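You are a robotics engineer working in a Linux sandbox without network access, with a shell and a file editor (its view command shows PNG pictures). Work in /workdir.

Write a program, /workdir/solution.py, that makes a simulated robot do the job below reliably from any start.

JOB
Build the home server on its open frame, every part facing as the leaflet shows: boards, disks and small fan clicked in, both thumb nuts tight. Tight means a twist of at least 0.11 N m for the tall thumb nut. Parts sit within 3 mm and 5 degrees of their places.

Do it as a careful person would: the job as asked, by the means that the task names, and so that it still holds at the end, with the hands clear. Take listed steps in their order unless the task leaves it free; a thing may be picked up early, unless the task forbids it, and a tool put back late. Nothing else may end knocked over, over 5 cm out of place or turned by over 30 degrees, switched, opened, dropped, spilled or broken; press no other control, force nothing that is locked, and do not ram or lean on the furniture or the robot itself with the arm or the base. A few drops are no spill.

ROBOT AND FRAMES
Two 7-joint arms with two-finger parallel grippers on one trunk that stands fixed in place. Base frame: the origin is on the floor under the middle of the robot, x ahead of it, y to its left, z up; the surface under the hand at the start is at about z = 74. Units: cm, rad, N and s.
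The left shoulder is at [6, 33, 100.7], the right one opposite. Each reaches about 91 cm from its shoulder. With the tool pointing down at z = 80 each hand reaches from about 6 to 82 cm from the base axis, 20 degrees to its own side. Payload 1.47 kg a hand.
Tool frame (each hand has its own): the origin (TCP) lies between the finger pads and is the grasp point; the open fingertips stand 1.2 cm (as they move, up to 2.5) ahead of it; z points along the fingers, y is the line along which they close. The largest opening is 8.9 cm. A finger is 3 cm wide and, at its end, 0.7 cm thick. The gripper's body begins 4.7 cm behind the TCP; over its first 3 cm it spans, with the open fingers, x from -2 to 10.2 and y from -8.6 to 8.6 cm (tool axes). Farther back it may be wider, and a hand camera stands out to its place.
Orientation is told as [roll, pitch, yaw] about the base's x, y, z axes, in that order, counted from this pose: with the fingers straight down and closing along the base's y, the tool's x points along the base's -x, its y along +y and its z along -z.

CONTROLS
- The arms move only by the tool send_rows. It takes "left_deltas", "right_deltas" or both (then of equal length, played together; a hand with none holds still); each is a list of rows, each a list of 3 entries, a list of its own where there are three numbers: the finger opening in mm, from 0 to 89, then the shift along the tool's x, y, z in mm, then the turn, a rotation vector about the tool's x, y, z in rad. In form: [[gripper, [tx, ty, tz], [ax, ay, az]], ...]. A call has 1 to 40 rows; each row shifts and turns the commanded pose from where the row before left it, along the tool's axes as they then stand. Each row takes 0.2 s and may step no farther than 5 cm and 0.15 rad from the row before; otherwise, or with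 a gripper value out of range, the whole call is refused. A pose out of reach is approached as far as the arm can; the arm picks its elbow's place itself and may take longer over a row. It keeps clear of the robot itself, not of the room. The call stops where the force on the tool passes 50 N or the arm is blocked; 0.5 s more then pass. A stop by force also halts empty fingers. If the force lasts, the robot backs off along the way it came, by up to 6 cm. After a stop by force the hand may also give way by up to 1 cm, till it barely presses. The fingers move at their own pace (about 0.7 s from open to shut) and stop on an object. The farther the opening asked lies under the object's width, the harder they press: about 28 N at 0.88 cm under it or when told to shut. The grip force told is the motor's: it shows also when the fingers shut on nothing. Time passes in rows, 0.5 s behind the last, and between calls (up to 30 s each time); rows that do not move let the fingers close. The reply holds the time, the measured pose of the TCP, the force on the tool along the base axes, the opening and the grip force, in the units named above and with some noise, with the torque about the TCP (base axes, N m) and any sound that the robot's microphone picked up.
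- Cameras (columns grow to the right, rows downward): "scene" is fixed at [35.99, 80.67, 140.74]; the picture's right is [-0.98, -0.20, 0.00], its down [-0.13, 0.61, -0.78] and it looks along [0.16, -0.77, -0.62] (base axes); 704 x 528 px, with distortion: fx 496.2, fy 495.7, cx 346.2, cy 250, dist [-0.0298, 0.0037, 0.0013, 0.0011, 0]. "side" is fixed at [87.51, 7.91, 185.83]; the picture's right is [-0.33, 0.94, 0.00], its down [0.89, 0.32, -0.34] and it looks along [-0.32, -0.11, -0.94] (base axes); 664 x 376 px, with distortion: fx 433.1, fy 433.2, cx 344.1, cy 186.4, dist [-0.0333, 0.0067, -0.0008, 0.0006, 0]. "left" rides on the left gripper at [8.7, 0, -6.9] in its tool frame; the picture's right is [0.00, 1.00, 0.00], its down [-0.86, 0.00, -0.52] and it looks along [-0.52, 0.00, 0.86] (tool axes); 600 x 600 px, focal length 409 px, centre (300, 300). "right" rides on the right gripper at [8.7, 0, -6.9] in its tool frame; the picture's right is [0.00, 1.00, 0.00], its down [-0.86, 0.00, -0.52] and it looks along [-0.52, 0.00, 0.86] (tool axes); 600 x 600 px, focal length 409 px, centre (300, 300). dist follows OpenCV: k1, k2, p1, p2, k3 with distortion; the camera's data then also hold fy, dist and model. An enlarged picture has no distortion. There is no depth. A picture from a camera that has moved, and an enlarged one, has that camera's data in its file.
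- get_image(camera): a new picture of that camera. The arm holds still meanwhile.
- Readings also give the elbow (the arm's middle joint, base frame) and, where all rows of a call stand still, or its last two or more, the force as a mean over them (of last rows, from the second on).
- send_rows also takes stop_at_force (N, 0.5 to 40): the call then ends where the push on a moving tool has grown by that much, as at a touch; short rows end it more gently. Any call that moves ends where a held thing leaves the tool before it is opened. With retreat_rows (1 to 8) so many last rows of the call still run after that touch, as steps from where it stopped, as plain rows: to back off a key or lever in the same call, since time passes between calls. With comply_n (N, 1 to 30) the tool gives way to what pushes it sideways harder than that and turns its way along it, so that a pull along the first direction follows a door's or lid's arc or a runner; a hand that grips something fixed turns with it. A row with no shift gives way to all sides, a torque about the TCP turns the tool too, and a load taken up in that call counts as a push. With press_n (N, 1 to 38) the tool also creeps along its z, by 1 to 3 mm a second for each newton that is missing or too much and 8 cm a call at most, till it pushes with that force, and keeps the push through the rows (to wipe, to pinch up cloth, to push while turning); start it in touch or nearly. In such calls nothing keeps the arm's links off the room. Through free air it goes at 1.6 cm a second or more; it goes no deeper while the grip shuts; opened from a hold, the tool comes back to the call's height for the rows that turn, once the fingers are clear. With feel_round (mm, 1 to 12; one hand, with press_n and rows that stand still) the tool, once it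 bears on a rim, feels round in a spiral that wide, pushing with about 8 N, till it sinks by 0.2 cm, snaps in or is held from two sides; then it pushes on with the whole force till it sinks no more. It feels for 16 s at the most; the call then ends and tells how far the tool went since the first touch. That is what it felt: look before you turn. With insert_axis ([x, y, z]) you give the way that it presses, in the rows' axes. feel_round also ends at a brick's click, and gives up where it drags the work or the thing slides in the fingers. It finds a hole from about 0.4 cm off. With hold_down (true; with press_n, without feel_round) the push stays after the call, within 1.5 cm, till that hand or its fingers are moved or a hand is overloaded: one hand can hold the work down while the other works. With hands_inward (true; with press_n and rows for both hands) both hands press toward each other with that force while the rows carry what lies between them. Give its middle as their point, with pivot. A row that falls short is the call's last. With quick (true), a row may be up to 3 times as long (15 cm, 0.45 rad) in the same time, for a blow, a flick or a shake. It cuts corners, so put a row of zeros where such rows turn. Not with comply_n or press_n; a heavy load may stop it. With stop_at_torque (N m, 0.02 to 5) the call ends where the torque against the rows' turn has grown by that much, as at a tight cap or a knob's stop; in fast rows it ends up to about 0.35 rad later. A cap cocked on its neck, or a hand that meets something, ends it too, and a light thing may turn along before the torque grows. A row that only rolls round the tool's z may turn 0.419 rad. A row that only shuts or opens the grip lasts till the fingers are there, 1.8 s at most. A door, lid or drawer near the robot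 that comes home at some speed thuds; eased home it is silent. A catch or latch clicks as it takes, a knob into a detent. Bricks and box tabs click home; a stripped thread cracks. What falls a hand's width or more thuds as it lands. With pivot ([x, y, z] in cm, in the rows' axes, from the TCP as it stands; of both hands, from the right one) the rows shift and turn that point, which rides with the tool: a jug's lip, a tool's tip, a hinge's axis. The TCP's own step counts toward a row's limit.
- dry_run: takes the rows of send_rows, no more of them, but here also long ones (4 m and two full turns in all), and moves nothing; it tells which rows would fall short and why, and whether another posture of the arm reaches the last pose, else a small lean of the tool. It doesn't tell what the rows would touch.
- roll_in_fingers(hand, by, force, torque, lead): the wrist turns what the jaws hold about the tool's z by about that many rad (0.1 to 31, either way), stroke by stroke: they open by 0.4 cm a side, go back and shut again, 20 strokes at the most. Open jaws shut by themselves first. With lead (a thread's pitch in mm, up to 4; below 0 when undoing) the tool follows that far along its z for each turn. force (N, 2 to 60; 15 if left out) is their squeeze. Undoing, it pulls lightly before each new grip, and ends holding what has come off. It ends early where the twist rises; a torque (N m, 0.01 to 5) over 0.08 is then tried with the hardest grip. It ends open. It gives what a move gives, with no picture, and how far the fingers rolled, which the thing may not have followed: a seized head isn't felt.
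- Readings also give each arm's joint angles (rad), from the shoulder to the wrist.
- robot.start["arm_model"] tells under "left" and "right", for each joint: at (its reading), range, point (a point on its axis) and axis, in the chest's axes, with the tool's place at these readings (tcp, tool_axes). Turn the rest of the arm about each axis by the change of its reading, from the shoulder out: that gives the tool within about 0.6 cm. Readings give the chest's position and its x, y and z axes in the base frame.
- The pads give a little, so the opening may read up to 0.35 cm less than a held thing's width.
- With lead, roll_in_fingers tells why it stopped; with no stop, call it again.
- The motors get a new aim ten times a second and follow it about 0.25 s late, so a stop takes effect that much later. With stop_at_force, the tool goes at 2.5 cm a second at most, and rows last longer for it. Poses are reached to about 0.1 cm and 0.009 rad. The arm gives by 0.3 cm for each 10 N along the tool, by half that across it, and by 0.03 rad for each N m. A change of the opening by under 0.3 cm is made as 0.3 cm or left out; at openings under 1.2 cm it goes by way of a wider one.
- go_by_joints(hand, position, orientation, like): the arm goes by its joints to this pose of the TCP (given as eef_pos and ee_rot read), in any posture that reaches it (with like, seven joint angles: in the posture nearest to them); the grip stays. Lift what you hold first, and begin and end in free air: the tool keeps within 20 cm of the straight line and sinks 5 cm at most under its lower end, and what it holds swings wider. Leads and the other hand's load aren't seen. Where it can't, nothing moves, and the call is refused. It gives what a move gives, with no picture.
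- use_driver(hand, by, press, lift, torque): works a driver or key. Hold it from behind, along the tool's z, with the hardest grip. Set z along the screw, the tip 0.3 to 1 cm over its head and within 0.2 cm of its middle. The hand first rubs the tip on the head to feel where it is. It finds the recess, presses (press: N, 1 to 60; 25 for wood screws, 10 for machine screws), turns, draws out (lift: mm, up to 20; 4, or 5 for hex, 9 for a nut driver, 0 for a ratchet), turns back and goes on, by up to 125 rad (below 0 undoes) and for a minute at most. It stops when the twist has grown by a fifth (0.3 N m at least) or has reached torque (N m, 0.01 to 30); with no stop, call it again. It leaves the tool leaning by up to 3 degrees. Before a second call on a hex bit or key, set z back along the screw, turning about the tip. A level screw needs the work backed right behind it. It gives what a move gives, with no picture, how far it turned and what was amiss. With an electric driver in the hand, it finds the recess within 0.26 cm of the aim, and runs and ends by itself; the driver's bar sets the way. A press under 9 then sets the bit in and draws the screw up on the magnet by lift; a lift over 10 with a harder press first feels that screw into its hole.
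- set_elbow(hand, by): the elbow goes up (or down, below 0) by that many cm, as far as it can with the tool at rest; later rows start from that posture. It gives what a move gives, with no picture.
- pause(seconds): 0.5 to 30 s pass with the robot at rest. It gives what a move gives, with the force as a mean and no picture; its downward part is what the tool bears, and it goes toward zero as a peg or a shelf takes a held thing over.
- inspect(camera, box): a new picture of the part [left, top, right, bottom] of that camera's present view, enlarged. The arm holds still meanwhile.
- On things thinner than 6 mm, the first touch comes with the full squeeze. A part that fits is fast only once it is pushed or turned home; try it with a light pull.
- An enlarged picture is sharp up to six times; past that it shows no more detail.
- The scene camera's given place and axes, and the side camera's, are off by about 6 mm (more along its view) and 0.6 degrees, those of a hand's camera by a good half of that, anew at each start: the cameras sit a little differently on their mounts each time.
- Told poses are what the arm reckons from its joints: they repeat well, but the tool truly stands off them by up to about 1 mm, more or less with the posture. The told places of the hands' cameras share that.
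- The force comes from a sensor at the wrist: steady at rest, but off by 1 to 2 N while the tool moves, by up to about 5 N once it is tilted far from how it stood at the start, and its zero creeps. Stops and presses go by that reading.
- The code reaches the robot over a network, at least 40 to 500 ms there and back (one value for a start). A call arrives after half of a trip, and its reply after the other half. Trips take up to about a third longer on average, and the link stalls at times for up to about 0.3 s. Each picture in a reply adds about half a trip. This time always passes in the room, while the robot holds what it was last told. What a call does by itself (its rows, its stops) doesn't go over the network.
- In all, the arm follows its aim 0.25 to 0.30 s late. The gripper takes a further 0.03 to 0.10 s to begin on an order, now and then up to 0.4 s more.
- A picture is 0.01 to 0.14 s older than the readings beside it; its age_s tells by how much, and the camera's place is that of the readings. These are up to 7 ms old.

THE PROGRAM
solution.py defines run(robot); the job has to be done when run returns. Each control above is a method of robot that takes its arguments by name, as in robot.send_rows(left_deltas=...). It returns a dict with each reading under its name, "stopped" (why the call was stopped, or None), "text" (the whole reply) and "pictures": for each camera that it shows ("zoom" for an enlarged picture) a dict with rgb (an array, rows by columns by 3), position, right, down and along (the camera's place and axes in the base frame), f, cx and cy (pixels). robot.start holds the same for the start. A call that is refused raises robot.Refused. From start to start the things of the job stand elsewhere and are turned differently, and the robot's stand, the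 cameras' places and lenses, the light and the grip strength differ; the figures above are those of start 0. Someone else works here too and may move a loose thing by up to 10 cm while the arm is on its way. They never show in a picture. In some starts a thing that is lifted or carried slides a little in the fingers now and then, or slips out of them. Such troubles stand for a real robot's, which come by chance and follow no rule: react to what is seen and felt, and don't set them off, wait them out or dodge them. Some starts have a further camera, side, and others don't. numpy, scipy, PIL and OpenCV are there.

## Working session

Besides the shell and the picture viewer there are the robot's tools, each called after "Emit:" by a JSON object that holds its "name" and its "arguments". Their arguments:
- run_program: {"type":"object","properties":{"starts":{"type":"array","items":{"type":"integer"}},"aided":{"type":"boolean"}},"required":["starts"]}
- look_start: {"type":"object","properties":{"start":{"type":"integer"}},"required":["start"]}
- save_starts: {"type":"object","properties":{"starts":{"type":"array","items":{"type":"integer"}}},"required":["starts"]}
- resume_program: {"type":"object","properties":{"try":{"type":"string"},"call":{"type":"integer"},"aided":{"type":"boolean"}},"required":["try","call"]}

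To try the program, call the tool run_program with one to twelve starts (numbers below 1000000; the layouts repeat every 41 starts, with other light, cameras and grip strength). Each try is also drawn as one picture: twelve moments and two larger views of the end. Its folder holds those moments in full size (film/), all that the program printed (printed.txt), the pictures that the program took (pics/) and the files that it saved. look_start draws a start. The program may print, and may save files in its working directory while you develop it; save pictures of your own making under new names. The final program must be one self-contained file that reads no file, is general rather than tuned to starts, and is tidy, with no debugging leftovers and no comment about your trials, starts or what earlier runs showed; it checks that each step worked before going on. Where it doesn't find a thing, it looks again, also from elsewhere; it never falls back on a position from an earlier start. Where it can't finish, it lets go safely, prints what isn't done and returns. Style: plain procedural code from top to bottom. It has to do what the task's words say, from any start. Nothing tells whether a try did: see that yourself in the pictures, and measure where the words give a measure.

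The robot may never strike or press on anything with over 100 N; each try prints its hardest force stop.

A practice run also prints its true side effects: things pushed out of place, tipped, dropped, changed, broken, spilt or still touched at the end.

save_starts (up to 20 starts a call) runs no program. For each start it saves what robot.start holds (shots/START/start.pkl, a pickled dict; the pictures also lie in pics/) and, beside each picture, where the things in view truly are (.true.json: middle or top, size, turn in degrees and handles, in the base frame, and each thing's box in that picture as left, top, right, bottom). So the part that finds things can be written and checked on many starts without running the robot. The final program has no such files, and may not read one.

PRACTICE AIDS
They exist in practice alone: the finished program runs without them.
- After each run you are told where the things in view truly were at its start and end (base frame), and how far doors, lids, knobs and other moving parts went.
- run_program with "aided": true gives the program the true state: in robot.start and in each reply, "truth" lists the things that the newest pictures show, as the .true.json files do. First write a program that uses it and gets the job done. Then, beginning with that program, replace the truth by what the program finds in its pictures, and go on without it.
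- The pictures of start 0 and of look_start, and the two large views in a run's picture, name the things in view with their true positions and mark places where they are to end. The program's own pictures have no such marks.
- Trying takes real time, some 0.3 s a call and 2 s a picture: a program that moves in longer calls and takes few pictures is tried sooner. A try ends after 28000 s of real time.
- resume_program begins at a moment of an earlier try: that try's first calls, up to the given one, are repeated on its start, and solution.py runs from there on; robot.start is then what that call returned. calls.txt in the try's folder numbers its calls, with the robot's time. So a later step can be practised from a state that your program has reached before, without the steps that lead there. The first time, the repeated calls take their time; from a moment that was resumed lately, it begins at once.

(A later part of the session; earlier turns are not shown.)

```bash
cd /workdir; cat src/60_* src/65_* src/70_*
```

```text
# ---------------------------------------------------------------- ways to hold a part

# For each part, the boxes that may be gripped: x, y and z range, the axes along which the fingers
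# may close, how deep they reach, the most they may lean (degrees), and a cost.
GRIP_PLACES = {
    'board': [((-8.5, -6.1), (-4.45, 6.75), (0.16, 3.35), 'x', 2.4, 30, 0)],
    'processor': [((-1.95, 1.95), (-1.95, 1.95), (0, 0.7), 'xy', 0.42, 0, 0),
                  ((-1.95, 1.95), (-1.95, 1.95), (0, 0.7), 'xy', 0.42, 30, 4)],
    'memory': [((-0.35, 0.35), (-6.65, 6.65), (0.6, 3.4), 'x', 1.4, 45, 0),
               ((-0.35, 0.35), (-6.65, 6.65), (0, 3.4), 'z', 0.6, 15, 1)],
    'cooler': [((-2.78, 2.78), (-2.55, 2.55), (0.8, 3.55), 'x', 1.9, 45, 0),
               ((-2.78, 2.78), (-2.55, 2.55), (0.8, 3.2), 'y', 1.4, 45, 0.5),
               ((-2.78, 2.78), (-2.55, 2.55), (0, 3.3), 'z', 2.0, 45, 2)],
    'nut': [((-0.82, 0.82), (-0.82, 0.82), (2.8, 4.2), 'x', 1.5, 45, 0),
            ((-0.82, 0.82), (-0.82, 0.82), (0, 4.2), 'z', 1.35, 60, 2)],
    'small fan': [((-2.5, 2.5), (-2.5, 2.5), (0, 1.4), 'xy', 0.9, 30, 0)],
    'card': [((-1.8, 2.4), (-0.62, 0.62), (2.2, 5.6), 'y', 2.0, 60, 0),
             ((-4.0, 4.0), (-0.62, 0.62), (0, 5.6), 'z', 1.1, 60, 0)],
    'disk': [((-0.35, 0.35), (-5.0, 5.0), (0, 7.0), 'x', 2.2, 45, 0),
             ((-0.35, 0.35), (-5.0, 5.0), (0, 7.0), 'z', 0.6, 15, 1)],
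    'power supply': [((-2.0, 2.0), (-7.5, 7.5), (0, 8.15), 'x', 3.4, 60, 0),
                     ((-2.0, 2.0), (-7.5, 7.5), (0, 8.15), 'z', 3.0, 45, 1)],
    'large fan': [((-4.0, 4.0), (-1.25, 1.25), (0, 8.0), 'y', 2.6, 45, 0),
                  ((-4.0, 4.0), (-1.25, 1.25), (0, 8.0), 'xz', 2.6, 45, 0.2)],
    'frame': [((x, x + 1.1), (7.7, 10.9), (PLATE, 3.4), 'xy', 1.8, 45, 0) for x in (-14.35, -6.75, -4.35, 3.25)]
    + [((11.4, 16.2), (y, y + 1.5), (PLATE, 2.4), 'x', 1.2, 45, 0) for y in (-10.4, 3.9)],
}
FINGER_HALF = 1.6
HEAVY = ('board', 'power supply')


def loose(width):
    """The opening with which the fingers come and go."""
    return min(width + 0.9, OPEN)


def variants(kind):
    """The turns about its upright axis that leave a part as it was."""
    count = SYMMETRY.get(kind, 1)
    return [turn(0, 0, 2 * np.pi * k / count) for k in range(count)]


def tool_at_tip(tip, closing, down, lean, opening):
    """The tool pose whose fingers lean about their closing axis and reach down as far as 'tip'."""
    side = np.cross(closing, down)
    along = np.cos(lean) * down + np.sin(lean) * side
    aside = np.clip(lean / 0.78, -1, 1) * np.cos(lean) * side - abs(np.sin(lean)) * down
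    return pose(tip + FINGER_HALF * aside - fingertip(opening) * along,
                np.column_stack([np.cross(closing, along), closing, along]))


def square_grips(kind):
    """Grips with the pads flat on a part: tool pose in the part's axes, width, way down and cost."""
    for *ranges, axes, depth, most, cost in GRIP_PLACES[kind]:
        middle, size = np.mean(ranges, 1), np.ptp(ranges, axis=1)
        for closing, down, flip, sign, deep in itertools.product(axes, range(3), (1, -1), (1, -1), (1, 0.66)):
            closing = 'xyz'.index(closing)
            if down == closing or (deep < 1 and depth * deep < 0.85) or (deep < 1 and kind == 'nut'):
                continue
            free, way = 3 - closing - down, sign * np.eye(3)[down]
            count = int(max(size[free] / 2 - 0.8, 0) // 1.2)
            for offset, lean in itertools.product(range(-count, count + 1), range(-most, most + 1, 15)):
                tip = middle + way * (min(depth, size[down] - 0.2) * deep - size[down] / 2) + 1.2 * offset * np.eye(3)[free]
                lever = (tip - SHAPES[kind]['middle'])[free] / (1.7 if kind in HEAVY else 4.0)
                yield dict(T=tool_at_tip(tip, flip * np.eye(3)[closing], way, np.radians(lean), size[closing]),
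                           width=size[closing], down=way, cost=cost + (lean / 60) ** 2 + lever ** 2 + 1 - deep)


def tipping_grips():
    """Grips across the top of a power supply that stands too far off for a square one: it tips into them."""
    for tilt, flip, offset in itertools.product(np.radians(np.r_[-42:0:6, 6:43:6]), (1, -1), (0, -1.5, 1.5, -3, 3)):
        along, closing = np.array([np.sin(tilt), 0, -np.cos(tilt)]), np.array([np.cos(tilt), 0, np.sin(tilt)])
        width = (4.0 + 2.6 * abs(np.sin(tilt))) / np.cos(tilt)
        tip = np.sign(tilt) * (np.array([2.0, 0, 0]) - closing * width / 2) + [0, offset, 8.15] + 2.6 * along
        tipped = dict(T=tool_at_tip(np.array([0, offset, 5.6]), [flip, 0, 0], -UP, 0, 4.0), width=4.0)
        yield dict(T=tool_at_tip(tip, flip * closing, along, 0, width), width=width, down=-UP, then=tipped,
                   cost=5 + (tilt / 0.3) ** 2 + abs(offset))


def grips_on(kind):
    """All ways to hold a part in which the open hand is clear of it."""
    found, itself = list(square_grips(kind)), [thing(kind, np.eye(4))]
    for width in {grip['width'] for grip in found}:
        same = [grip for grip in found if grip['width'] == width]
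        for opening in (width + 0.25, loose(width)):
            for grip, gap in zip(same, clearance(hand_shape(opening), [grip['T'] for grip in same], itself)):
                grip['cost'] += 0 if gap > 0.03 else np.inf
    found = [grip for grip in found if np.isfinite(grip['cost'])]
    if kind == 'nut':
        return [dict(grip, T=spin @ grip['T'], down=apply(spin, grip['down']))
                for grip in found for spin in variants(kind)[:6]]
    return found + list(tipping_grips() if kind == 'power supply' else [])


def askew_grips(kind, grips):
    """These grips turned about one fingertip, also less deep, for a part that leans on something."""
    found = []
    for grip, angle, less in itertools.product(grips, np.radians([-25, -17, -9, 0, 9, 17, 25]), (0, 0.2)):
        edge = np.array([0, np.sign(angle) * grip['width'] / 2, fingertip(grip['width'])])
        T = grip['T'] @ shift(*edge - less * UP) @ turn(-angle, 0, 0) @ shift(*-edge)
        if as_held(grip) is grip and clearance(hand_shape(loose(grip['width'])), T, [thing(kind)])[0] > 0.03:
            found.append(dict(grip, T=T, cost=3 * grip['cost'] + (angle / 0.45) ** 2 + 8 * less))
    return found


def as_held(grip):
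    return grip.get('then', grip)


def hover_over(T):
    return backed(T, 3.0) @ shift(0, 0, -4.0)


def pose_costs(job, hand, poses, widths, things):
    """What it costs a hand to come down to each pose and leave it again; infinite where it cannot."""
    model, wrists = job[hand]['model'], poses[:, :3, 3] - 25 * poses[:, :3, 2]
    costs = np.where(wrists[:, 2] > TABLE + 13, (np.arccos(np.clip(-poses[:, 2, 2], -1, 1)) / 0.9) ** 2, np.inf)
    costs[np.linalg.norm(wrists - model['points'][0], axis=1) > 80] = np.inf
    parked = resting_place(job, other_hand(hand))[:2, 3]
    apart = np.linalg.norm(np.array([poses[:, :2, 3], wrists[:, :2]]) - parked, axis=2).min(0)
    costs += np.where(apart > 18, (np.maximum(32 - apart, 0) / 6) ** 2, np.inf)
    for T in job[hand]['shunned']:
        costs += 4 * (np.linalg.norm(poses[:, :3, 3] - T[:3, 3], axis=1) < 12) * (poses[:, :3, 2] @ T[:3, 2] > 0.9)
    for path in (poses, raised(poses, 8.0), hover_over(poses)):
        alive = np.flatnonzero(np.isfinite(costs))
        if len(alive):
            joints, reached = postures(model, path[alive])
            costs[alive] += np.where(reached, strain(joints), np.inf)
    for width in set(widths):
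        for path, opening, heed in [(poses, width, 0.5), (poses, loose(width), 1), (backed(poses, 1.5), loose(width), 0.5),
                                    (backed(poses, 3.0), loose(width), 0.5), (hover_over(poses), loose(width), 0.5)]:
            alive, form = np.flatnonzero(np.isfinite(costs) & (widths == width)), hand_shape(opening)
            gaps = clearance(form, path[alive], things + job['bounds'][1:], 0.8)
            clear = (gaps > 0.02) & (clearance(form, path[alive], job['bounds'][:1], 0.8) > 0.02)
            costs[alive] += np.where(clear, heed * 2 * (0.8 - gaps) ** 2, np.inf)
    return costs


# ---------------------------------------------------------------- planning a part's way

REGRIP = 3.0
ON_FACE, ON_BACK, UPRIGHT = turn(np.pi / 2, 0, 0), turn(-np.pi / 2, 0, 0), np.eye(4)
ON_LEFT, ON_RIGHT, UPSIDE_DOWN = turn(0, -np.pi / 2, 0), turn(0, np.pi / 2, 0), turn(np.pi, 0, 0)
ALL_SIDES = [UPRIGHT, ON_FACE, ON_BACK, ON_LEFT, ON_RIGHT, UPSIDE_DOWN]

# How a part stands on the table so that the next grip can take it to its seat, and how else it may rest.
STANDS = {'card': [ON_LEFT], 'memory': [], 'disk': []}
RESTS = {'card': [ON_FACE, ON_BACK], 'memory': [ON_LEFT, ON_RIGHT], 'disk': [ON_LEFT, ON_RIGHT], 'board': [UPRIGHT],
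         'nut': [UPRIGHT, ON_FACE], 'processor': [UPRIGHT, UPSIDE_DOWN], 'small fan': [UPRIGHT, UPSIDE_DOWN]}

# A way is a cost and its legs. A leg is a hand, its grip and the pose to which it brings the part.
NO_WAY = (np.inf, [])


def cheapest(*ways):
    return min([NO_WAY, *ways], key=lambda way: way[0])


def cost_table(job, hand, item, poses, grips, slope=0.3):
    """The cost of holding a part with each grip (columns) at each of its poses (rows).
    'slope' is how far from level the fingers may close."""
    if not len(poses) or not grips:
        return np.full((len(poses), len(grips)), np.inf)
    tools = np.asarray(poses)[:, None] @ np.array([grip['T'] for grip in grips])
    usable = np.abs(tools[..., 2, 1]) < slope
    widths = np.broadcast_to([grip['width'] for grip in grips], usable.shape)
    costs = np.full(usable.shape, np.inf)
    costs[usable] = pose_costs(job, hand, tools[usable], widths[usable], without(job['things'], item))
    return costs


def shortlist(grips, costs, each=2):
    """The cheapest few usable grips for each direction of the hand, with their costs."""
    chosen, counts = [], {}
    for index in np.argsort(costs)[:np.isfinite(costs).sum()]:
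        key = tuple(np.round(grips[index]['T'][:3, 1:3].ravel(), 1) + 0)
        counts[key] = counts.get(key, 0) + 1
        if counts[key] <= each:
            chosen.append(index)
    return [grips[index] for index in chosen], costs[chosen]


def fit_for_seat(item, grip):
    """A nut has to be held along its axis to be turned."""
    return item['kind'] != 'nut' or grip['T'][2, 2] < -0.998


def comes_down(grip, up):
    """Whether a grip comes from above on a part that has this side up."""
    return up @ grip['down'] < -0.45


def ways_to_take(job, item, askew=False):
    """For each hand, the grips that come down on a part as it lies, and their costs."""
    grips = [grip for grip in job['grips'][item['kind']] if comes_down(grip, item['T'][2, :3])]
    grips = askew_grips(item['kind'], grips) if askew else grips
    return {hand: (grips, cost_table(job, hand, item, [item['T']], grips, 0.75)[0] + [grip['cost'] for grip in grips])
            for hand in HANDS}


def ways_to_bring(job, item, poses, grips):
    """For each hand, these grips and their costs at each of the poses."""
    grips = [grip for grip in grips if as_held(grip) is grip]
    return {hand: (grips, cost_table(job, hand, item, poses, grips) + [grip['cost'] for grip in grips]) for hand in HANDS}


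def spots(job, item, rests):
    """Poses on the bare table, within easy reach and away from its edges, in which a part can be put down
    in one of these ways."""
    (rows, columns), others = table_area(job), without(job['things'], item)
    room = cv2.distanceTransform(np.uint8(job['bare']), cv2.DIST_L2, 5) * CELL
    places = np.stack(np.meshgrid(rows, columns, [0], indexing='ij'), 3)[::8, ::8].reshape(-1, 3)
    free = np.minimum(room[::8, ::8].ravel(), clearance(shape(box('unknown', 0.1, 0.1, (TABLE + 0.1, TABLE + 9))),
                                                        [pose(place) for place in places], others, 9))
    reach = np.array([np.linalg.norm((places - job[hand]['model']['points'][0])[:, :2], axis=1) for hand in HANDS])
    merit, found = np.where(free > 3, free, -99) - 0.3 * np.maximum(np.abs(reach - 55) - 8, 0).sum(0), []
    merit -= 2 * np.maximum(13 - inside_edges(job['table'], places[:, 0], places[:, 1]), 0)
    for _ in range(9):
        place = places[merit.argmax()]
        merit[np.linalg.norm(places - place, axis=1) < 9] = -999
        for rest, yaw in itertools.product(rests, range(0, 360, 30)):
            T = pose(place) @ turn(0, 0, np.radians(yaw)) @ resting(item['kind'], rest)
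            cells = (apply(T, corners(item['shape']))[:, :2] - [rows[0], columns[0]]) / CELL
            if room[tuple(np.clip(cells, 0, np.array(room.shape) - 1).astype(int).T)].min() > 1.0:
                found.append(T)
    gaps = clearance(item['shape'], found, others)
    return [T for T, gap in zip(found, gaps) if gap > 1.5]


def carries(job, item, takes, poses, onward=0.0, slope=0.3):
    """The cheapest way for one hand to bring a part to one of the poses, with the cost of going on from there."""
    ways, onward = [], np.broadcast_to(onward, len(poses))
    poses, onward = [T for T, cost in zip(poses, onward) if np.isfinite(cost)], onward[np.isfinite(onward)]
    for hand, (grips, costs) in takes.items():
        table = cost_table(job, hand, item, poses, [as_held(grip) for grip in grips], slope) + costs + onward[:, None]
        ways += [(cost, [(hand, grip, T)]) for T, row in zip(poses, table) for grip, cost in zip(grips, row)]
    return cheapest(*ways)


def onward_costs(job, item, stands, bringings, count):
    """For each pose on the table, the least cost of carrying the part on from there, with so many of the best grips."""
    least, stands = np.full(len(stands), np.inf), np.reshape(stands, (-1, 4, 4))
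    for up, (hand, (grips, table)) in itertools.product(np.unique(stands[:, 2, :3].round(), axis=0), bringings.items()):
        alike = stands[:, 2, :3] @ up > 0.9
        costs = np.where([comes_down(grip, up) for grip in grips], table.min(0, initial=np.inf), np.inf)
        few, costs = shortlist(grips, costs, 1)
        table = cost_table(job, hand, item, stands[alike], few[:count]) + costs[:count]
        least[alike] = np.minimum(least[alike], table.min(1, initial=np.inf))
    return least


def meeting(job, item, giver, giving, taking):
    """The cost and the pose in mid-air at which two hands best hold a part with these grips."""
    inward = [0, -1, 0] if giver == 'left' else [0, 1, 0]
    facing = pose(axes=Rotation.align_vectors([inward], [giving['T'][:3, 2] - taking['T'][:3, 2]])[0].as_matrix())
    poses = [shift(job['table'][0] + ahead, y, TABLE + 17) @ turn(0, roll, 0) @ facing @ shift(*-item['shape']['middle'])
             for ahead in (9, 17) for y in (-10, 0, 10) for roll in np.radians(range(0, 360, 20))]
    costs = sum(cost_table(job, hand, item, poses, [grip], 2)[:, 0]
                for hand, grip in [(giver, giving), (other_hand(giver), taking)])
    return costs.min(), poses[costs.argmin()]


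def hand_overs(job, item, takes, seatings, goals):
    """The cheapest way in which one hand picks a part up and the other takes it from there to its seat."""
    ways = []
    for giver in HANDS:
        taker, pairs = other_hand(giver), []
        grips, table = seatings[taker]
        for index in np.flatnonzero(np.isfinite(table.min(0))):
            taking, (givings, costs) = grips[index], shortlist(*takes[giver], 12)
            form = hand_shape(loose(taking['width']))
            there = [thing('hand', taking['T'] @ shift(0, 0, -back), form) for back in (0, 3, 7)]
            for giving, cost in zip(givings, costs):
                if as_held(giving) is giving and giving['T'][:3, 2] @ taking['T'][:3, 2] < 0.3:
                    pairs.append((cost + table[:, index].min(), giving, taking, there, goals[table[:, index].argmin()]))
        clear = []
        for cost, giving, taking, there, goal in sorted(pairs, key=lambda pair: pair[0])[:1500]:
            path = [giving['T'], giving['T'] @ shift(0, 0, -3)]
            gap = clearance(hand_shape(loose(giving['width'])), path, there, 2.0).min()
            if gap > 0.3:
                clear.append((cost + 2 * (2.0 - gap), giving, taking, goal))
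        for cost, giving, taking, goal in sorted(clear, key=lambda pair: pair[0])[:10]:
            extra, T = meeting(job, item, giver, giving, taking)
            ways.append((cost + extra, [(giver, giving, T), (taker, taking, goal)]))
    return cheapest(*ways)


def way_aside(job, item, askew=False):
    """The cheapest way to put a part, with the same side up, in a handy place."""
    few = {hand: shortlist(*each) for hand, each in ways_to_take(job, item, askew).items()}
    return carries(job, item, few, spots(job, item, [pose(axes=item['T'][:3, :3])]), slope=0.75)


def plan(job, item, goals, regrip):
    """The legs of the best next carry of a part toward one of the goals: straight there, to a stand on the table
    (at the cost 'regrip'), from hand to hand, or else to a handier place, where it rests or falls flat.
    There are no legs if the part cannot be gripped."""
    takes, kind = ways_to_take(job, item), item['kind']
    direct = {hand: shortlist(grips, np.where([fit_for_seat(item, grip) for grip in grips], costs, np.inf), 8)
              for hand, (grips, costs) in takes.items()}
    way = carries(job, item, direct, goals)
    if way[0] > regrip + 0.5 or not way[1]:
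        few, stands = {hand: shortlist(*each) for hand, each in takes.items()}, spots(job, item, STANDS.get(kind, [UPRIGHT]))
        seatings = ways_to_bring(job, item, goals, [grip for grip in job['grips'][kind] if fit_for_seat(item, grip)])
        onward = onward_costs(job, item, stands, seatings, 12)
        way = cheapest(way, carries(job, item, few, stands, regrip + onward))
        if not way[1] and kind not in ('nut', 'card'):
            way = hand_overs(job, item, takes, seatings, goals)
        if not way[1]:
            rests, best = spots(job, item, RESTS.get(kind, ALL_SIDES)), [stands[k] for k in np.argsort(onward)[:8]]
            onward = onward_costs(job, item, rests, ways_to_bring(job, item, best, job['grips'][kind]), 16)
            way = carries(job, item, few, rests, np.minimum(onward, 20) + [6 * (1 - T[2, 2]) for T in rests])
    for askew in (False, True):
        way = way if way[1] else way_aside(job, item, askew)
    note('plan', kind, round(way[0], 1), *[(h, g['T'][:3, 2], g['T'][:3, 3], round(float(g['width']), 1), T[:3, 3], T[2, :3]) for h, g, T in way[1]]) #D
    return way[1]


# ---------------------------------------------------------------- the leaflet's steps

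def on_board(x, y, z):
    return tuple(np.add(BOARD_AT, (x, y, z)))


# Each step: the part, its places on the frame, how far it slides in, the height over its place from which on
# it must be caught on a rim, and where to press it till it clicks.
STEPS = [('board', [BOARD_AT], 0.7, 0.45, (1.7, -1.4, 0.16)),
         ('processor', [on_board(-0.8, 2.2, 0.62)], 0.3, 0.14, None),
         ('memory', [on_board(4.7, 1.2, 0.26), on_board(7.1, 1.2, 0.26)], 0.6, 0.42, (0, 0, 3.4)),
         ('cooler', [on_board(-0.8, 2.2, 1.16)], 1.4, 0.45, None),
         ('nut', [on_board(*stud, 1.94) for stud in STUDS], 1.2, 0.75, None),
         ('small fan', [on_board(-0.8, 2.2, 4.36)], 0.4, 0.5, (0, 0, 1.4)),
         ('card', [on_board(-1.5, -6.6, 0.26)], 0.6, 0.4, (0, 0, 5.6)),
         ('disk', [(6.0, -2.5, PLATE), (8.8, -2.5, PLATE)], 2.2, 0.5, (0, 0, 7.0)),
         ('power supply', [(13.8, -2.5, PLATE)], 1.6, 0.3, None),
         ('large fan', [(-10.0, 9.3, PLATE), (0.0, 9.3, PLATE)], 2.6, 0.3, None)]


def leaflet_steps():
    return [dict(kind=kind, seat=shift(*place), slide=slide, rim=rim, point=point)
            for kind, places, slide, rim, point in STEPS for place in places]


def goals_of(job, step):
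    """The poses in which a part sits rightly in its seat."""
    return [job['frame']['T'] @ step['seat'] @ spin for spin in variants(step['kind'])]


def nearest_goal(job, item, step):
    return min(goals_of(job, step), key=lambda T: difference(item['T'], T)[1])


def is_seated(job, item, step, slack=0.33):
    goal = nearest_goal(job, item, step)
    angle = np.arccos(min(item['T'][2, 2], 1)) if item['kind'] == 'nut' else difference(item['T'], goal)[1]
    return np.linalg.norm(middle_of(item) - apply(goal, item['shape']['middle'])) < slack and angle < slack / 4
```

```bash
cd /workdir; cat src/80_* src/85_*
```

```text
# ---------------------------------------------------------------- taking stock

# Each hand's views of its half of the table: target (x, y), heading, slant (degrees) and distance.
SURVEY = [((44, 26), 180, 10, 46), ((64, 10), 180, 10, 48), ((80, 36), 170, 2, 47), ((58, 50), 130, 22, 48),
          ((56, 50), 40, 32, 54), ((58, 10), 0, 28, 52)]
ASIDES = (0, 0.4, -0.4, 0.8, -0.8)
LEVEL, UNEVEN = [1, 1, 1e-4, 1e-5, 1e-5, 0.15], [1.5, 1.5, 0.5, 0.1, 0.1, 0.15]
FOUND, SURE = 0.3, 0.65

# The loose things in the order in which they are searched for, and how each is laid out: turn and height of its foot.
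STOCK = ['board', 'holder', 'memory', 'memory', 'disk', 'disk', 'power supply', 'large fan', 'large fan', 'cooler',
         'small fan', 'card', 'processor', 'nut', 'nut']
LAID_OUT = {'board': [(UPRIGHT, 0.7)], 'memory': [(UPRIGHT, 0.6)], 'disk': [(UPRIGHT, 0.6)], 'processor': [(UPRIGHT, 1.0)],
            'card': [(ON_FACE, -0.2), (ON_BACK, -0.2), (UPRIGHT, 0.6)], 'nut': [(ON_FACE, 0), (UPRIGHT, 0)]}
THIN = ('memory', 'disk')
IN_HOLDER = {'memory': [shift(-8.4, 0, 0.6), shift(-4.2, 0, 0.6)], 'disk': [shift(4.2, 0, 0.6), shift(8.4, 0, 0.6)],
             'card': [shift(0, 0, 0.6) @ turn(0, 0, way * np.pi / 2) for way in (1, -1)]}


def set_bounds(job, front, right, left):
    """The table, and the walls that may stand close to its ends."""
    job['table'] = (front, right, left)
    solids = [box('unknown', (front, 200), (right, left), (0, TABLE)),
              box('unknown', (-50, 200), (right - 50, right - 9), (0, 250)),
              box('unknown', (-50, 200), (left + 9, left + 50), (0, 250))]
    job['bounds'] = [thing('room', own_shape=shape(each)) for each in solids]
    for hand in HANDS:
        job[hand]['model']['walls'] = (right - 9, left + 9)


def begin(robot):
    job = dict(robot=robot, now={}, things=[], clicks=0, grips={kind: grips_on(kind) for kind in GRIP_PLACES},
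               frame=thing('frame'), loose=[thing(kind) for kind in STOCK])
    for hand in HANDS:
        job[hand] = dict(model=arm_model(robot.start, hand), held=None, asked=OPEN, mount=np.eye(4), shunned=[])
    take_in(job, robot.start)
    for hand in HANDS:
        told = robot.start['pictures'][hand]
        job[hand].update(camera=inverse(tool(job, hand)) @ camera_pose(told),
                         lens=dict(f=told['f'], centre=np.array([told['cx'], told['cy']])))
    set_bounds(job, 25, -50, 65)
    return job


def survey_views(job, aside=0.0):
    """Pictures of the whole table from high up, with the headings turned aside by this angle."""
    views = []
    for hand, side in zip(HANDS, (1, -1)):
        poses = np.array([aimed(job, hand, (x, side * y, TABLE), distance, side * np.radians(heading) + aside,
                                np.radians(slant)) for (x, y), heading, slant, distance in SURVEY])
        joints, reached = postures(job[hand]['model'], poses)
        usable = reached & (np.abs(joints[:, 2]) < 1.0) & (room_for(job, hand, poses, job['bounds']) > 1.5)
        views += pictures_from(job, hand, poses[usable])
    return views


def views_round(job, hand, target, distance):
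    """Pictures of one place from about four sides."""
    toward = (job[hand]['model']['points'][0] - target) * [1, 1, 0]
    places = vantages(job, hand, target + unit(toward) * max(np.linalg.norm(toward) - 56, 0), distance)
    poses = sorted(places.values(), key=lambda T: postures(job[hand]['model'], [T])[0][0, 6])
    return pictures_from(job, hand, poses[1::max(len(poses) // 4, 1)])


def nearer_hand(job, point):
    return min(HANDS, key=lambda hand: np.linalg.norm(job[hand]['model']['points'][0] - point))


def toward_shoulder(job, point):
    """The level way from a point to the nearer shoulder."""
    return (job[nearer_hand(job, point)]['model']['points'][0] - point) * [1, 1, 0]


def table_area(job):
    front, right, left = job['table']
    return np.arange(front - 6, front + 66, CELL), np.arange(right - 3, left + 3, CELL)


def find_table(job, views):
    area = np.arange(10, 115, CELL), np.arange(-90, 100, CELL)
    bare = evidence(views, area, TABLE, 0) > 0.4
    rows, columns = np.flatnonzero(bare.sum(1) > 60), np.flatnonzero(bare.sum(0) > 40)
    if len(rows) and len(columns):
        set_bounds(job, area[0][rows[0]], *area[1][columns[[0, -1]]])


def find_leaflet(job, views):
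    """The leaflet's stand is in the arms' way, so it joins the bounds."""
    (rows, columns), foot, spread = table_area(job), thing('leaflet foot'), [2, 2, 0.4, 0.02, 0.02, 0.15]
    rough = guesses(views, (rows[90:], columns[60:-60]), foot, resting('leaflet foot', turn(-0.53, 0, 0), TABLE + 0.5),
                    np.arange(-126, -50, 4))
    score, T = best_match(foot, [T for _, T in rough], views, job['things'], spread)
    if score > FOUND:
        leaflet = thing('leaflet', T)
        fit(leaflet, views, job['things'], spread, reaches=(2.0, 1.2, 0.7))
        leaflet['shape'] = SHAPES['leaflet stand']
        job['bounds'].append(leaflet)
        job['things'].append(leaflet)


def rough_poses(job, item, views, rests):
    """Where a thing seems to be, if it rests in one of these ways (turn and height of its foot) or in the holder."""
    kind = item['kind']
    rough = sum((guesses(views, table_area(job), item, resting(kind, R, TABLE + foot)) for R, foot in rests), [])
    rough = [T for _, T in sorted(rough, key=lambda guess: -guess[0])[:min(3 + len(rests), 24)]]
    holders = [each for each in job['things'] if each['kind'] == 'holder']
    return rough + [holder['T'] @ T for holder in holders for T in IN_HOLDER.get(kind, [])]


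def accept(job, item, views, score, T):
    """Adds a thing to the known ones if the views show it well enough at this pose."""
    note('found' if score > FOUND else 'MISSED', item['kind'], round(score, 2), told_pose(copy_at(item, T)), item['uneven']) #D
    if score > FOUND:
        put_at(item, T)
        job['things'] += group_of(item)
        for view in views:
            explain(view, item)


def locate(job, item, views, poses):
    """Fits a thing from these rough poses. The holder's ends are told apart by what stands in it."""
    score, T = best_match(item, poses, views, job['things'], UNEVEN if item['uneven'] else LEVEL)
    if item['kind'] == 'holder':
        T = max(T, T @ turn(0, 0, np.pi),
                key=lambda way: sum(agreement(thing(kind, way @ slot), views) for kind in THIN for slot in IN_HOLDER[kind]))
    accept(job, item, views, score, T)


def locate_fallen(job, item, views):
    """Searches for a part that may lie on any side, on top of other things, leaning on them or in its seat."""
    kind, things, before = item['kind'], job['things'], item['T']
    rests = LAID_OUT.get(kind, []) + list(itertools.product(RESTS.get(kind, ALL_SIDES), (0, PLATE, 1.8, 3.5, 6.0)))
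    slants = itertools.product([turn(0, 0.7, 0), turn(0, 2.4, 0)] if kind in THIN else [], (PLATE, 3.0))
    touching = clearance(item['shape'], before, things + job['bounds'][:1])[0] < 0.2
    poses = [before if touching else settled(item, before, things), job['frame']['T'] @ item['seat']]
    poses += rough_poses(job, item, views, rests + list(slants))
    level = best_match(item, [T for T in poses if np.abs(T[2, :3]).max() > 0.999], views, things, LEVEL)
    askew = best_match(item, poses, views, things, UNEVEN)
    if max(level[0], askew[0]) < SURE:
        places = [before] + [place @ resting(kind) for place in strange_places(views, table_area(job), things)]
        askew = best_match(item, sum((tumbled(item, T, things, 2.0) for T in places), [askew[1]]), views, things, UNEVEN)
        for angle in (0.6, 0.3):
            note('   round', round(askew[0], 2), told_pose(copy_at(item, askew[1]))) #D
            askew = best_match(item, [askew[1]] + tumbled(item, askew[1], things, angle), views, things, UNEVEN)
    margin = 0.06 * (difference(level[1], askew[1])[0] < 5)
    item['uneven'] = kind in ('board', 'card') or bool(askew[0] > level[0] + margin)
    alike = [best_match(item, [T], views, things, UNEVEN if item['uneven'] else LEVEL)
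             for T in look_alikes(item, (askew if item['uneven'] else level)[1])]
    note('   level %.2f askew %.2f' % (level[0], askew[0]), np.round([each[0] for each in alike], 2)) #D
    accept(job, item, views, *max(alike, key=lambda each: each[0] - np.dot(difference(each[1], before), (0.002, 0.008))))


def find_things(job, views, items, suspect=None):
    """Finds these things anew: where they were, else anywhere on the table, else wherever they may have fallen.
    Those that were known and do not show this time are still kept clear of."""
    known = [item for item in without(items, suspect) if among(item, job['things'])]
    job['things'] = without(job['things'], *sum(map(group_of, items), []))
    for view in views:
        study(view, job['things'])
        discount_room(view, job['table'])
    job['bare'] = evidence(views, table_area(job), TABLE, 0) > 0.3
    for item in known:
        locate(job, item, views, [item['T']])
    for item in without(items, suspect, *job['things']):
        locate(job, item, views, rough_poses(job, item, views, LAID_OUT.get(item['kind'], [(UPRIGHT, 0)])))
    job['things'] += sum(map(group_of, without(known, *job['things'])), [])
    if suspect:
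        locate_fallen(job, suspect, views)


def look_again(job, suspect=None, aside=0.0):
    """Surveys the table anew, and looks closely round the place where a suspect part was last."""
    views = survey_views(job, aside)
    if suspect and suspect['T'][2, 3] > TABLE - 10:
        place = np.r_[middle_of(suspect)[:2], TABLE + 2]
        job['things'] = without(job['things'], suspect)
        views += views_round(job, nearer_hand(job, place), place, 30)
    keep_views(job, views, suspect) #D
    find_things(job, views, [job['frame']] + job['loose'], suspect)


def take_stock(job):
    """Finds the table, the frame and all parts, and calibrates the hand cameras on the frame."""
    for hand in HANDS:
        move(job, hand, pose(job[hand]['model']['points'][0] * [1, 1.2, 1] + [33, 0, 6], tool(job, hand)[:3, :3]), step=4.5)
    views, frame = [], job['frame']
    for aside in ASIDES:
        if not among(frame, job['things']):
            views += survey_views(job, aside)
            for view in views:
                study(view, [])
            find_table(job, views)
            find_things(job, views, [frame])
    if not among(frame, job['things']):
        raise Trouble('the frame is not to be seen')
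    find_leaflet(job, views)
    for hand in HANDS[::-1]:
        own = [view for view in views if view['hand'] == hand]
        calibrate(job, hand, frame, own + views_round(job, hand, middle_of(frame), 24))
        note('mount', hand, job[hand]['mount'][:3, 3], rotation_vector(job[hand]['mount']) * 1000, told_pose(frame)) #D
    keep_views(job, views, None) #D
    find_things(job, views, job['loose'])


# ---------------------------------------------------------------- picking up and putting down

HELD_FAST, SLID = [0.15, 0.05, 0.03, 0.005, 0.008, 0.008], [0.5, 0.05, 0.6, 0.01, 0.15, 0.01]
AT_REST = {False: [0.7, 0.7, 0.01, 0.006, 0.006, 0.12], True: [0.7, 0.7, 0.1, 0.015, 0.015, 0.12]}
SEEN = 0.45


def level_nut(item):
    """Turns a lying nut about its own axis till its y points up, as its grips are laid out that way."""
    if item['kind'] == 'nut' and abs(item['T'][2, 2]) < 0.7:
        item['T'] = item['T'] @ turn(0, 0, -np.arctan2(item['T'][2, 0], item['T'][2, 1]))


def look_closely(job, hand, item, spread):
    """Fits a thing anew from where the hand is."""
    view, before = picture(job, hand, corners_of(item), 2.5), item['T']
    tries = []
    for x, y in [(0, 0), (0.7, 0), (-0.7, 0), (0, 0.7), (0, -0.7)]:
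        put_at(item, shift(x, y, 0) @ before)
        tries.append((fit(item, [view], job['things'], spread) - 0.1 * bool(tries), item['T']))
        if tries[-1][0] > 0.7:
            break
    share, T = max(tries, key=lambda each: each[0])
    put_at(item, T) #D
    note('see', item['kind'], round(share, 2), item['seen'], len(tries), told_pose(item), 'moved', told_change(before, item['T'])) #D
    snap(job, 'see ' + item['kind'], view, [item]) #D
    put_at(item, T if share >= SEEN else before)
    if share < SEEN:
        raise Trouble('the %s is not where it was' % item['kind'])


def look_in_hand(job, hand, view, *side_views):
    """Finds how the held part sits in the fingers, where it may have slid."""
    item, here = job[hand]['held'], tool(job, hand)
    before, others = item['T'], without(job['things'], item)
    fit(item, [view], others, HELD_FAST, here, (0.4, 0.2, 0.12, 0.1))
    note('in hand', item['kind'], item['seen'], told_change(inverse(here) @ before, inverse(here) @ item['T']), opening_of(job, hand)) #D
    share = fit(copy_at(item, item['T']), [view, *side_views], others, np.divide(HELD_FAST, 3), here, (0.1,))
    tries = [(share + 0.06, item['T'])]
    for drop in (0, 0.8, 1.6) if side_views else (0,):
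        slid = copy_at(item, backed(here, -drop) @ inverse(here) @ before)
        share = fit(slid, [view, *side_views], others, SLID, here, (1.2, 0.8, 0.4, 0.2, 0.12, 0.1))
        note('   two', round(tries[0][0] - .06, 2), round(share, 2), slid['seen'], told_change(inverse(here) @ item['T'], inverse(here) @ slid['T'])) if not drop or share > tries[0][0] else 0 #D
        if share > SEEN and np.abs(corners_of(slid) - corners_of(item)).max() > 0.15:
            tries.append((share, slid['T']))
    item['T'] = max(tries, key=lambda each: each[0])[1]
    if item['T'] is not tries[0][1]: note('  SLID', told_change(inverse(here) @ before, inverse(here) @ item['T'])) #D
    job[hand]['in hand'] = inverse(here) @ item['T']


def trim(job, hand, goal):
    """Takes out what a move has left between the tool and its goal."""
    for _ in range(2):
        distance, angle = difference(tool(job, hand), goal)
        if distance + 6 * angle > 0.09:
            move(job, hand, goal, step=0.5, stop_at_force=8)


def take_hold(job, hand, item, grip, *approach):
    """Brings the open fingers round a part and shuts them, which centres it between the pads."""
    goal, held = item['T'] @ grip['T'], as_held(grip)
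    if not move(job, hand, *approach, goal, step=0.4, stop_at_force=6)['stopped']:
        trim(job, hand, goal)
    elif difference(tool(job, hand), goal)[0] < 0.35:
        move(job, hand, raised(tool(job, hand), 0.06))
        put_at(item, raised(item['T'], tool(job, hand)[2, 3] - goal[2, 3]))
    else:
        shun(job, hand, goal, 'the fingers touched something on their way to the %s' % item['kind'])
    width = set_fingers(job, hand, max(held['width'] - 1.5, 0))
    note('grip', item['kind'], grip['width'], width) #D
    if not 0.9 * held['width'] - 0.3 < width < grip['width'] + 0.3:
        shun(job, hand, goal, 'the fingers did not shut properly on the %s' % item['kind'])
    error = inverse(tool(job, hand)) @ item['T'] @ grip['T']
    in_hand = shift(error[0, 3], 0, error[2, 3]) @ turn(0, rotation_vector(error)[1], 0) @ inverse(held['T'])
    job[hand].update({'held': item, 'in hand': in_hand, 'width': min(width, held['width'] + 0.1)})


def grasp(job, hand, item, grip):
    """Comes down over a resting thing, looks at it and takes hold of it."""
    if not among(item, job['things']):
        raise Trouble('the %s is not to be seen' % item['kind'])
    travel(job, hand, hover_over(item['T'] @ grip['T']))
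    look_closely(job, hand, item, AT_REST[item['uneven']])
    level_nut(item)
    item['taken from'] = item['T']
    set_fingers(job, hand, loose(grip['width']))
    take_hold(job, hand, item, grip, backed(item['T'] @ grip['T'], 3.5))


def pick_up(job, hand, item, grip):
    grasp(job, hand, item, grip)
    if as_held(grip) is grip:
        view = picture(job, hand, corners_of(item))
        look_in_hand(job, hand, view)
        snap(job, 'hold ' + item['kind'], view, [item]) #D
    else:
        toward = -tool(job, hand)[:3, 2] * [1, 1, 0]
        move(job, hand, pose(8.0 * toward) @ tool(job, hand), step=0.4, stop_at_force=15)
        note('tipped', opening_of(job, hand), force_on(job, hand)) #D
    here = tool(job, hand)
    play(job, hand, steps_between(here, raised(here, 2.5), 0.4) + steps_between(raised(here, 2.5), raised(here, 7.0), 1.2))


def bring(job, hand, T):
    """Carries the held part to this pose in free air."""
    travel(job, hand, T @ inverse(job[hand]['in hand']))


def open_up(job, hand):
    job[hand]['held'] = None
    set_fingers(job, hand, loose(job[hand]['width'] + 0.1))


def withdraw(job, hand):
    """Draws the hand back to where it can look at what it has left."""
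    here = tool(job, hand)
    play(job, hand, steps_between(here, backed(here, 3.0), 0.6) + steps_between(backed(here, 3.0), hover_over(here), 1.5))


def put_down(job, hand, T):
    item = job[hand]['held']
    bring(job, hand, raised(T, 3.0))
    look_in_hand(job, hand, picture(job, hand, corners_of(item)))
    goal = T @ inverse(job[hand]['in hand'])
    if not move(job, hand, raised(goal, 2.5), raised(goal, 0.6), step=0.5, stop_at_force=5)['stopped']:
        move(job, hand, raised(goal, -1.0), step=0.1, stop_at_force=3)
    note('down', item['kind'], told_change(T, item['T']), force_on(job, hand)) #D
    open_up(job, hand)
    withdraw(job, hand)
    item.update(T=raised(item['T'], T[2, 3] - item['T'][2, 3]), uneven=False)


def hand_over(job, giver, T, grip):
    """The other hand takes the held part in mid-air, with this grip."""
    item, taker = job[giver]['held'], other_hand(giver)
    bring(job, giver, T)
    look_in_hand(job, giver, picture(job, giver, corners_of(item)))
    go(job, taker, item['T'] @ grip['T'] @ shift(0, 0, -12))
    set_fingers(job, taker, loose(grip['width']))
    for back in (8, 4.5):
        move(job, taker, item['T'] @ grip['T'] @ shift(0, 0, -back), step=0.5, stop_at_force=5)
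        look_closely(job, taker, item, [0.3, 0.3, 0.3, 0.03, 0.03, 0.03])
        job[giver]['in hand'] = inverse(tool(job, giver)) @ item['T']
    take_hold(job, taker, item, grip, item['T'] @ grip['T'] @ shift(0, 0, -3.5))
    open_up(job, giver)
    move(job, giver, tool(job, giver) @ shift(0, 0, -10), step=1.0)


def free_hands(job):
    """Draws both hands out of where they are, and puts down what they hold."""
    for hand in sorted(HANDS, key=lambda each: bool(job[each]['held'])):
        item = job[hand]['held']
        if not item and opening_of(job, hand) > job[hand]['asked'] + 0.2:
            set_fingers(job, hand, loose(opening_of(job, hand)))
        if room_for(job, hand, [tool(job, hand)], obstacles(job, hand))[0] < 2.0:
            withdraw(job, hand)
        if item:
            places = [item['taken from']] + spots(job, item, [UPRIGHT] + RESTS.get(item['kind'], ALL_SIDES[1:]))
            grip = dict(T=inverse(job[hand]['in hand']), width=job[hand]['width'])
            legs = carries(job, item, {hand: ([grip], np.zeros(1))}, places, 3.0 * (np.arange(len(places)) > 0))[1]
            put_down(job, hand, legs[0][2] if legs else places[0])
```

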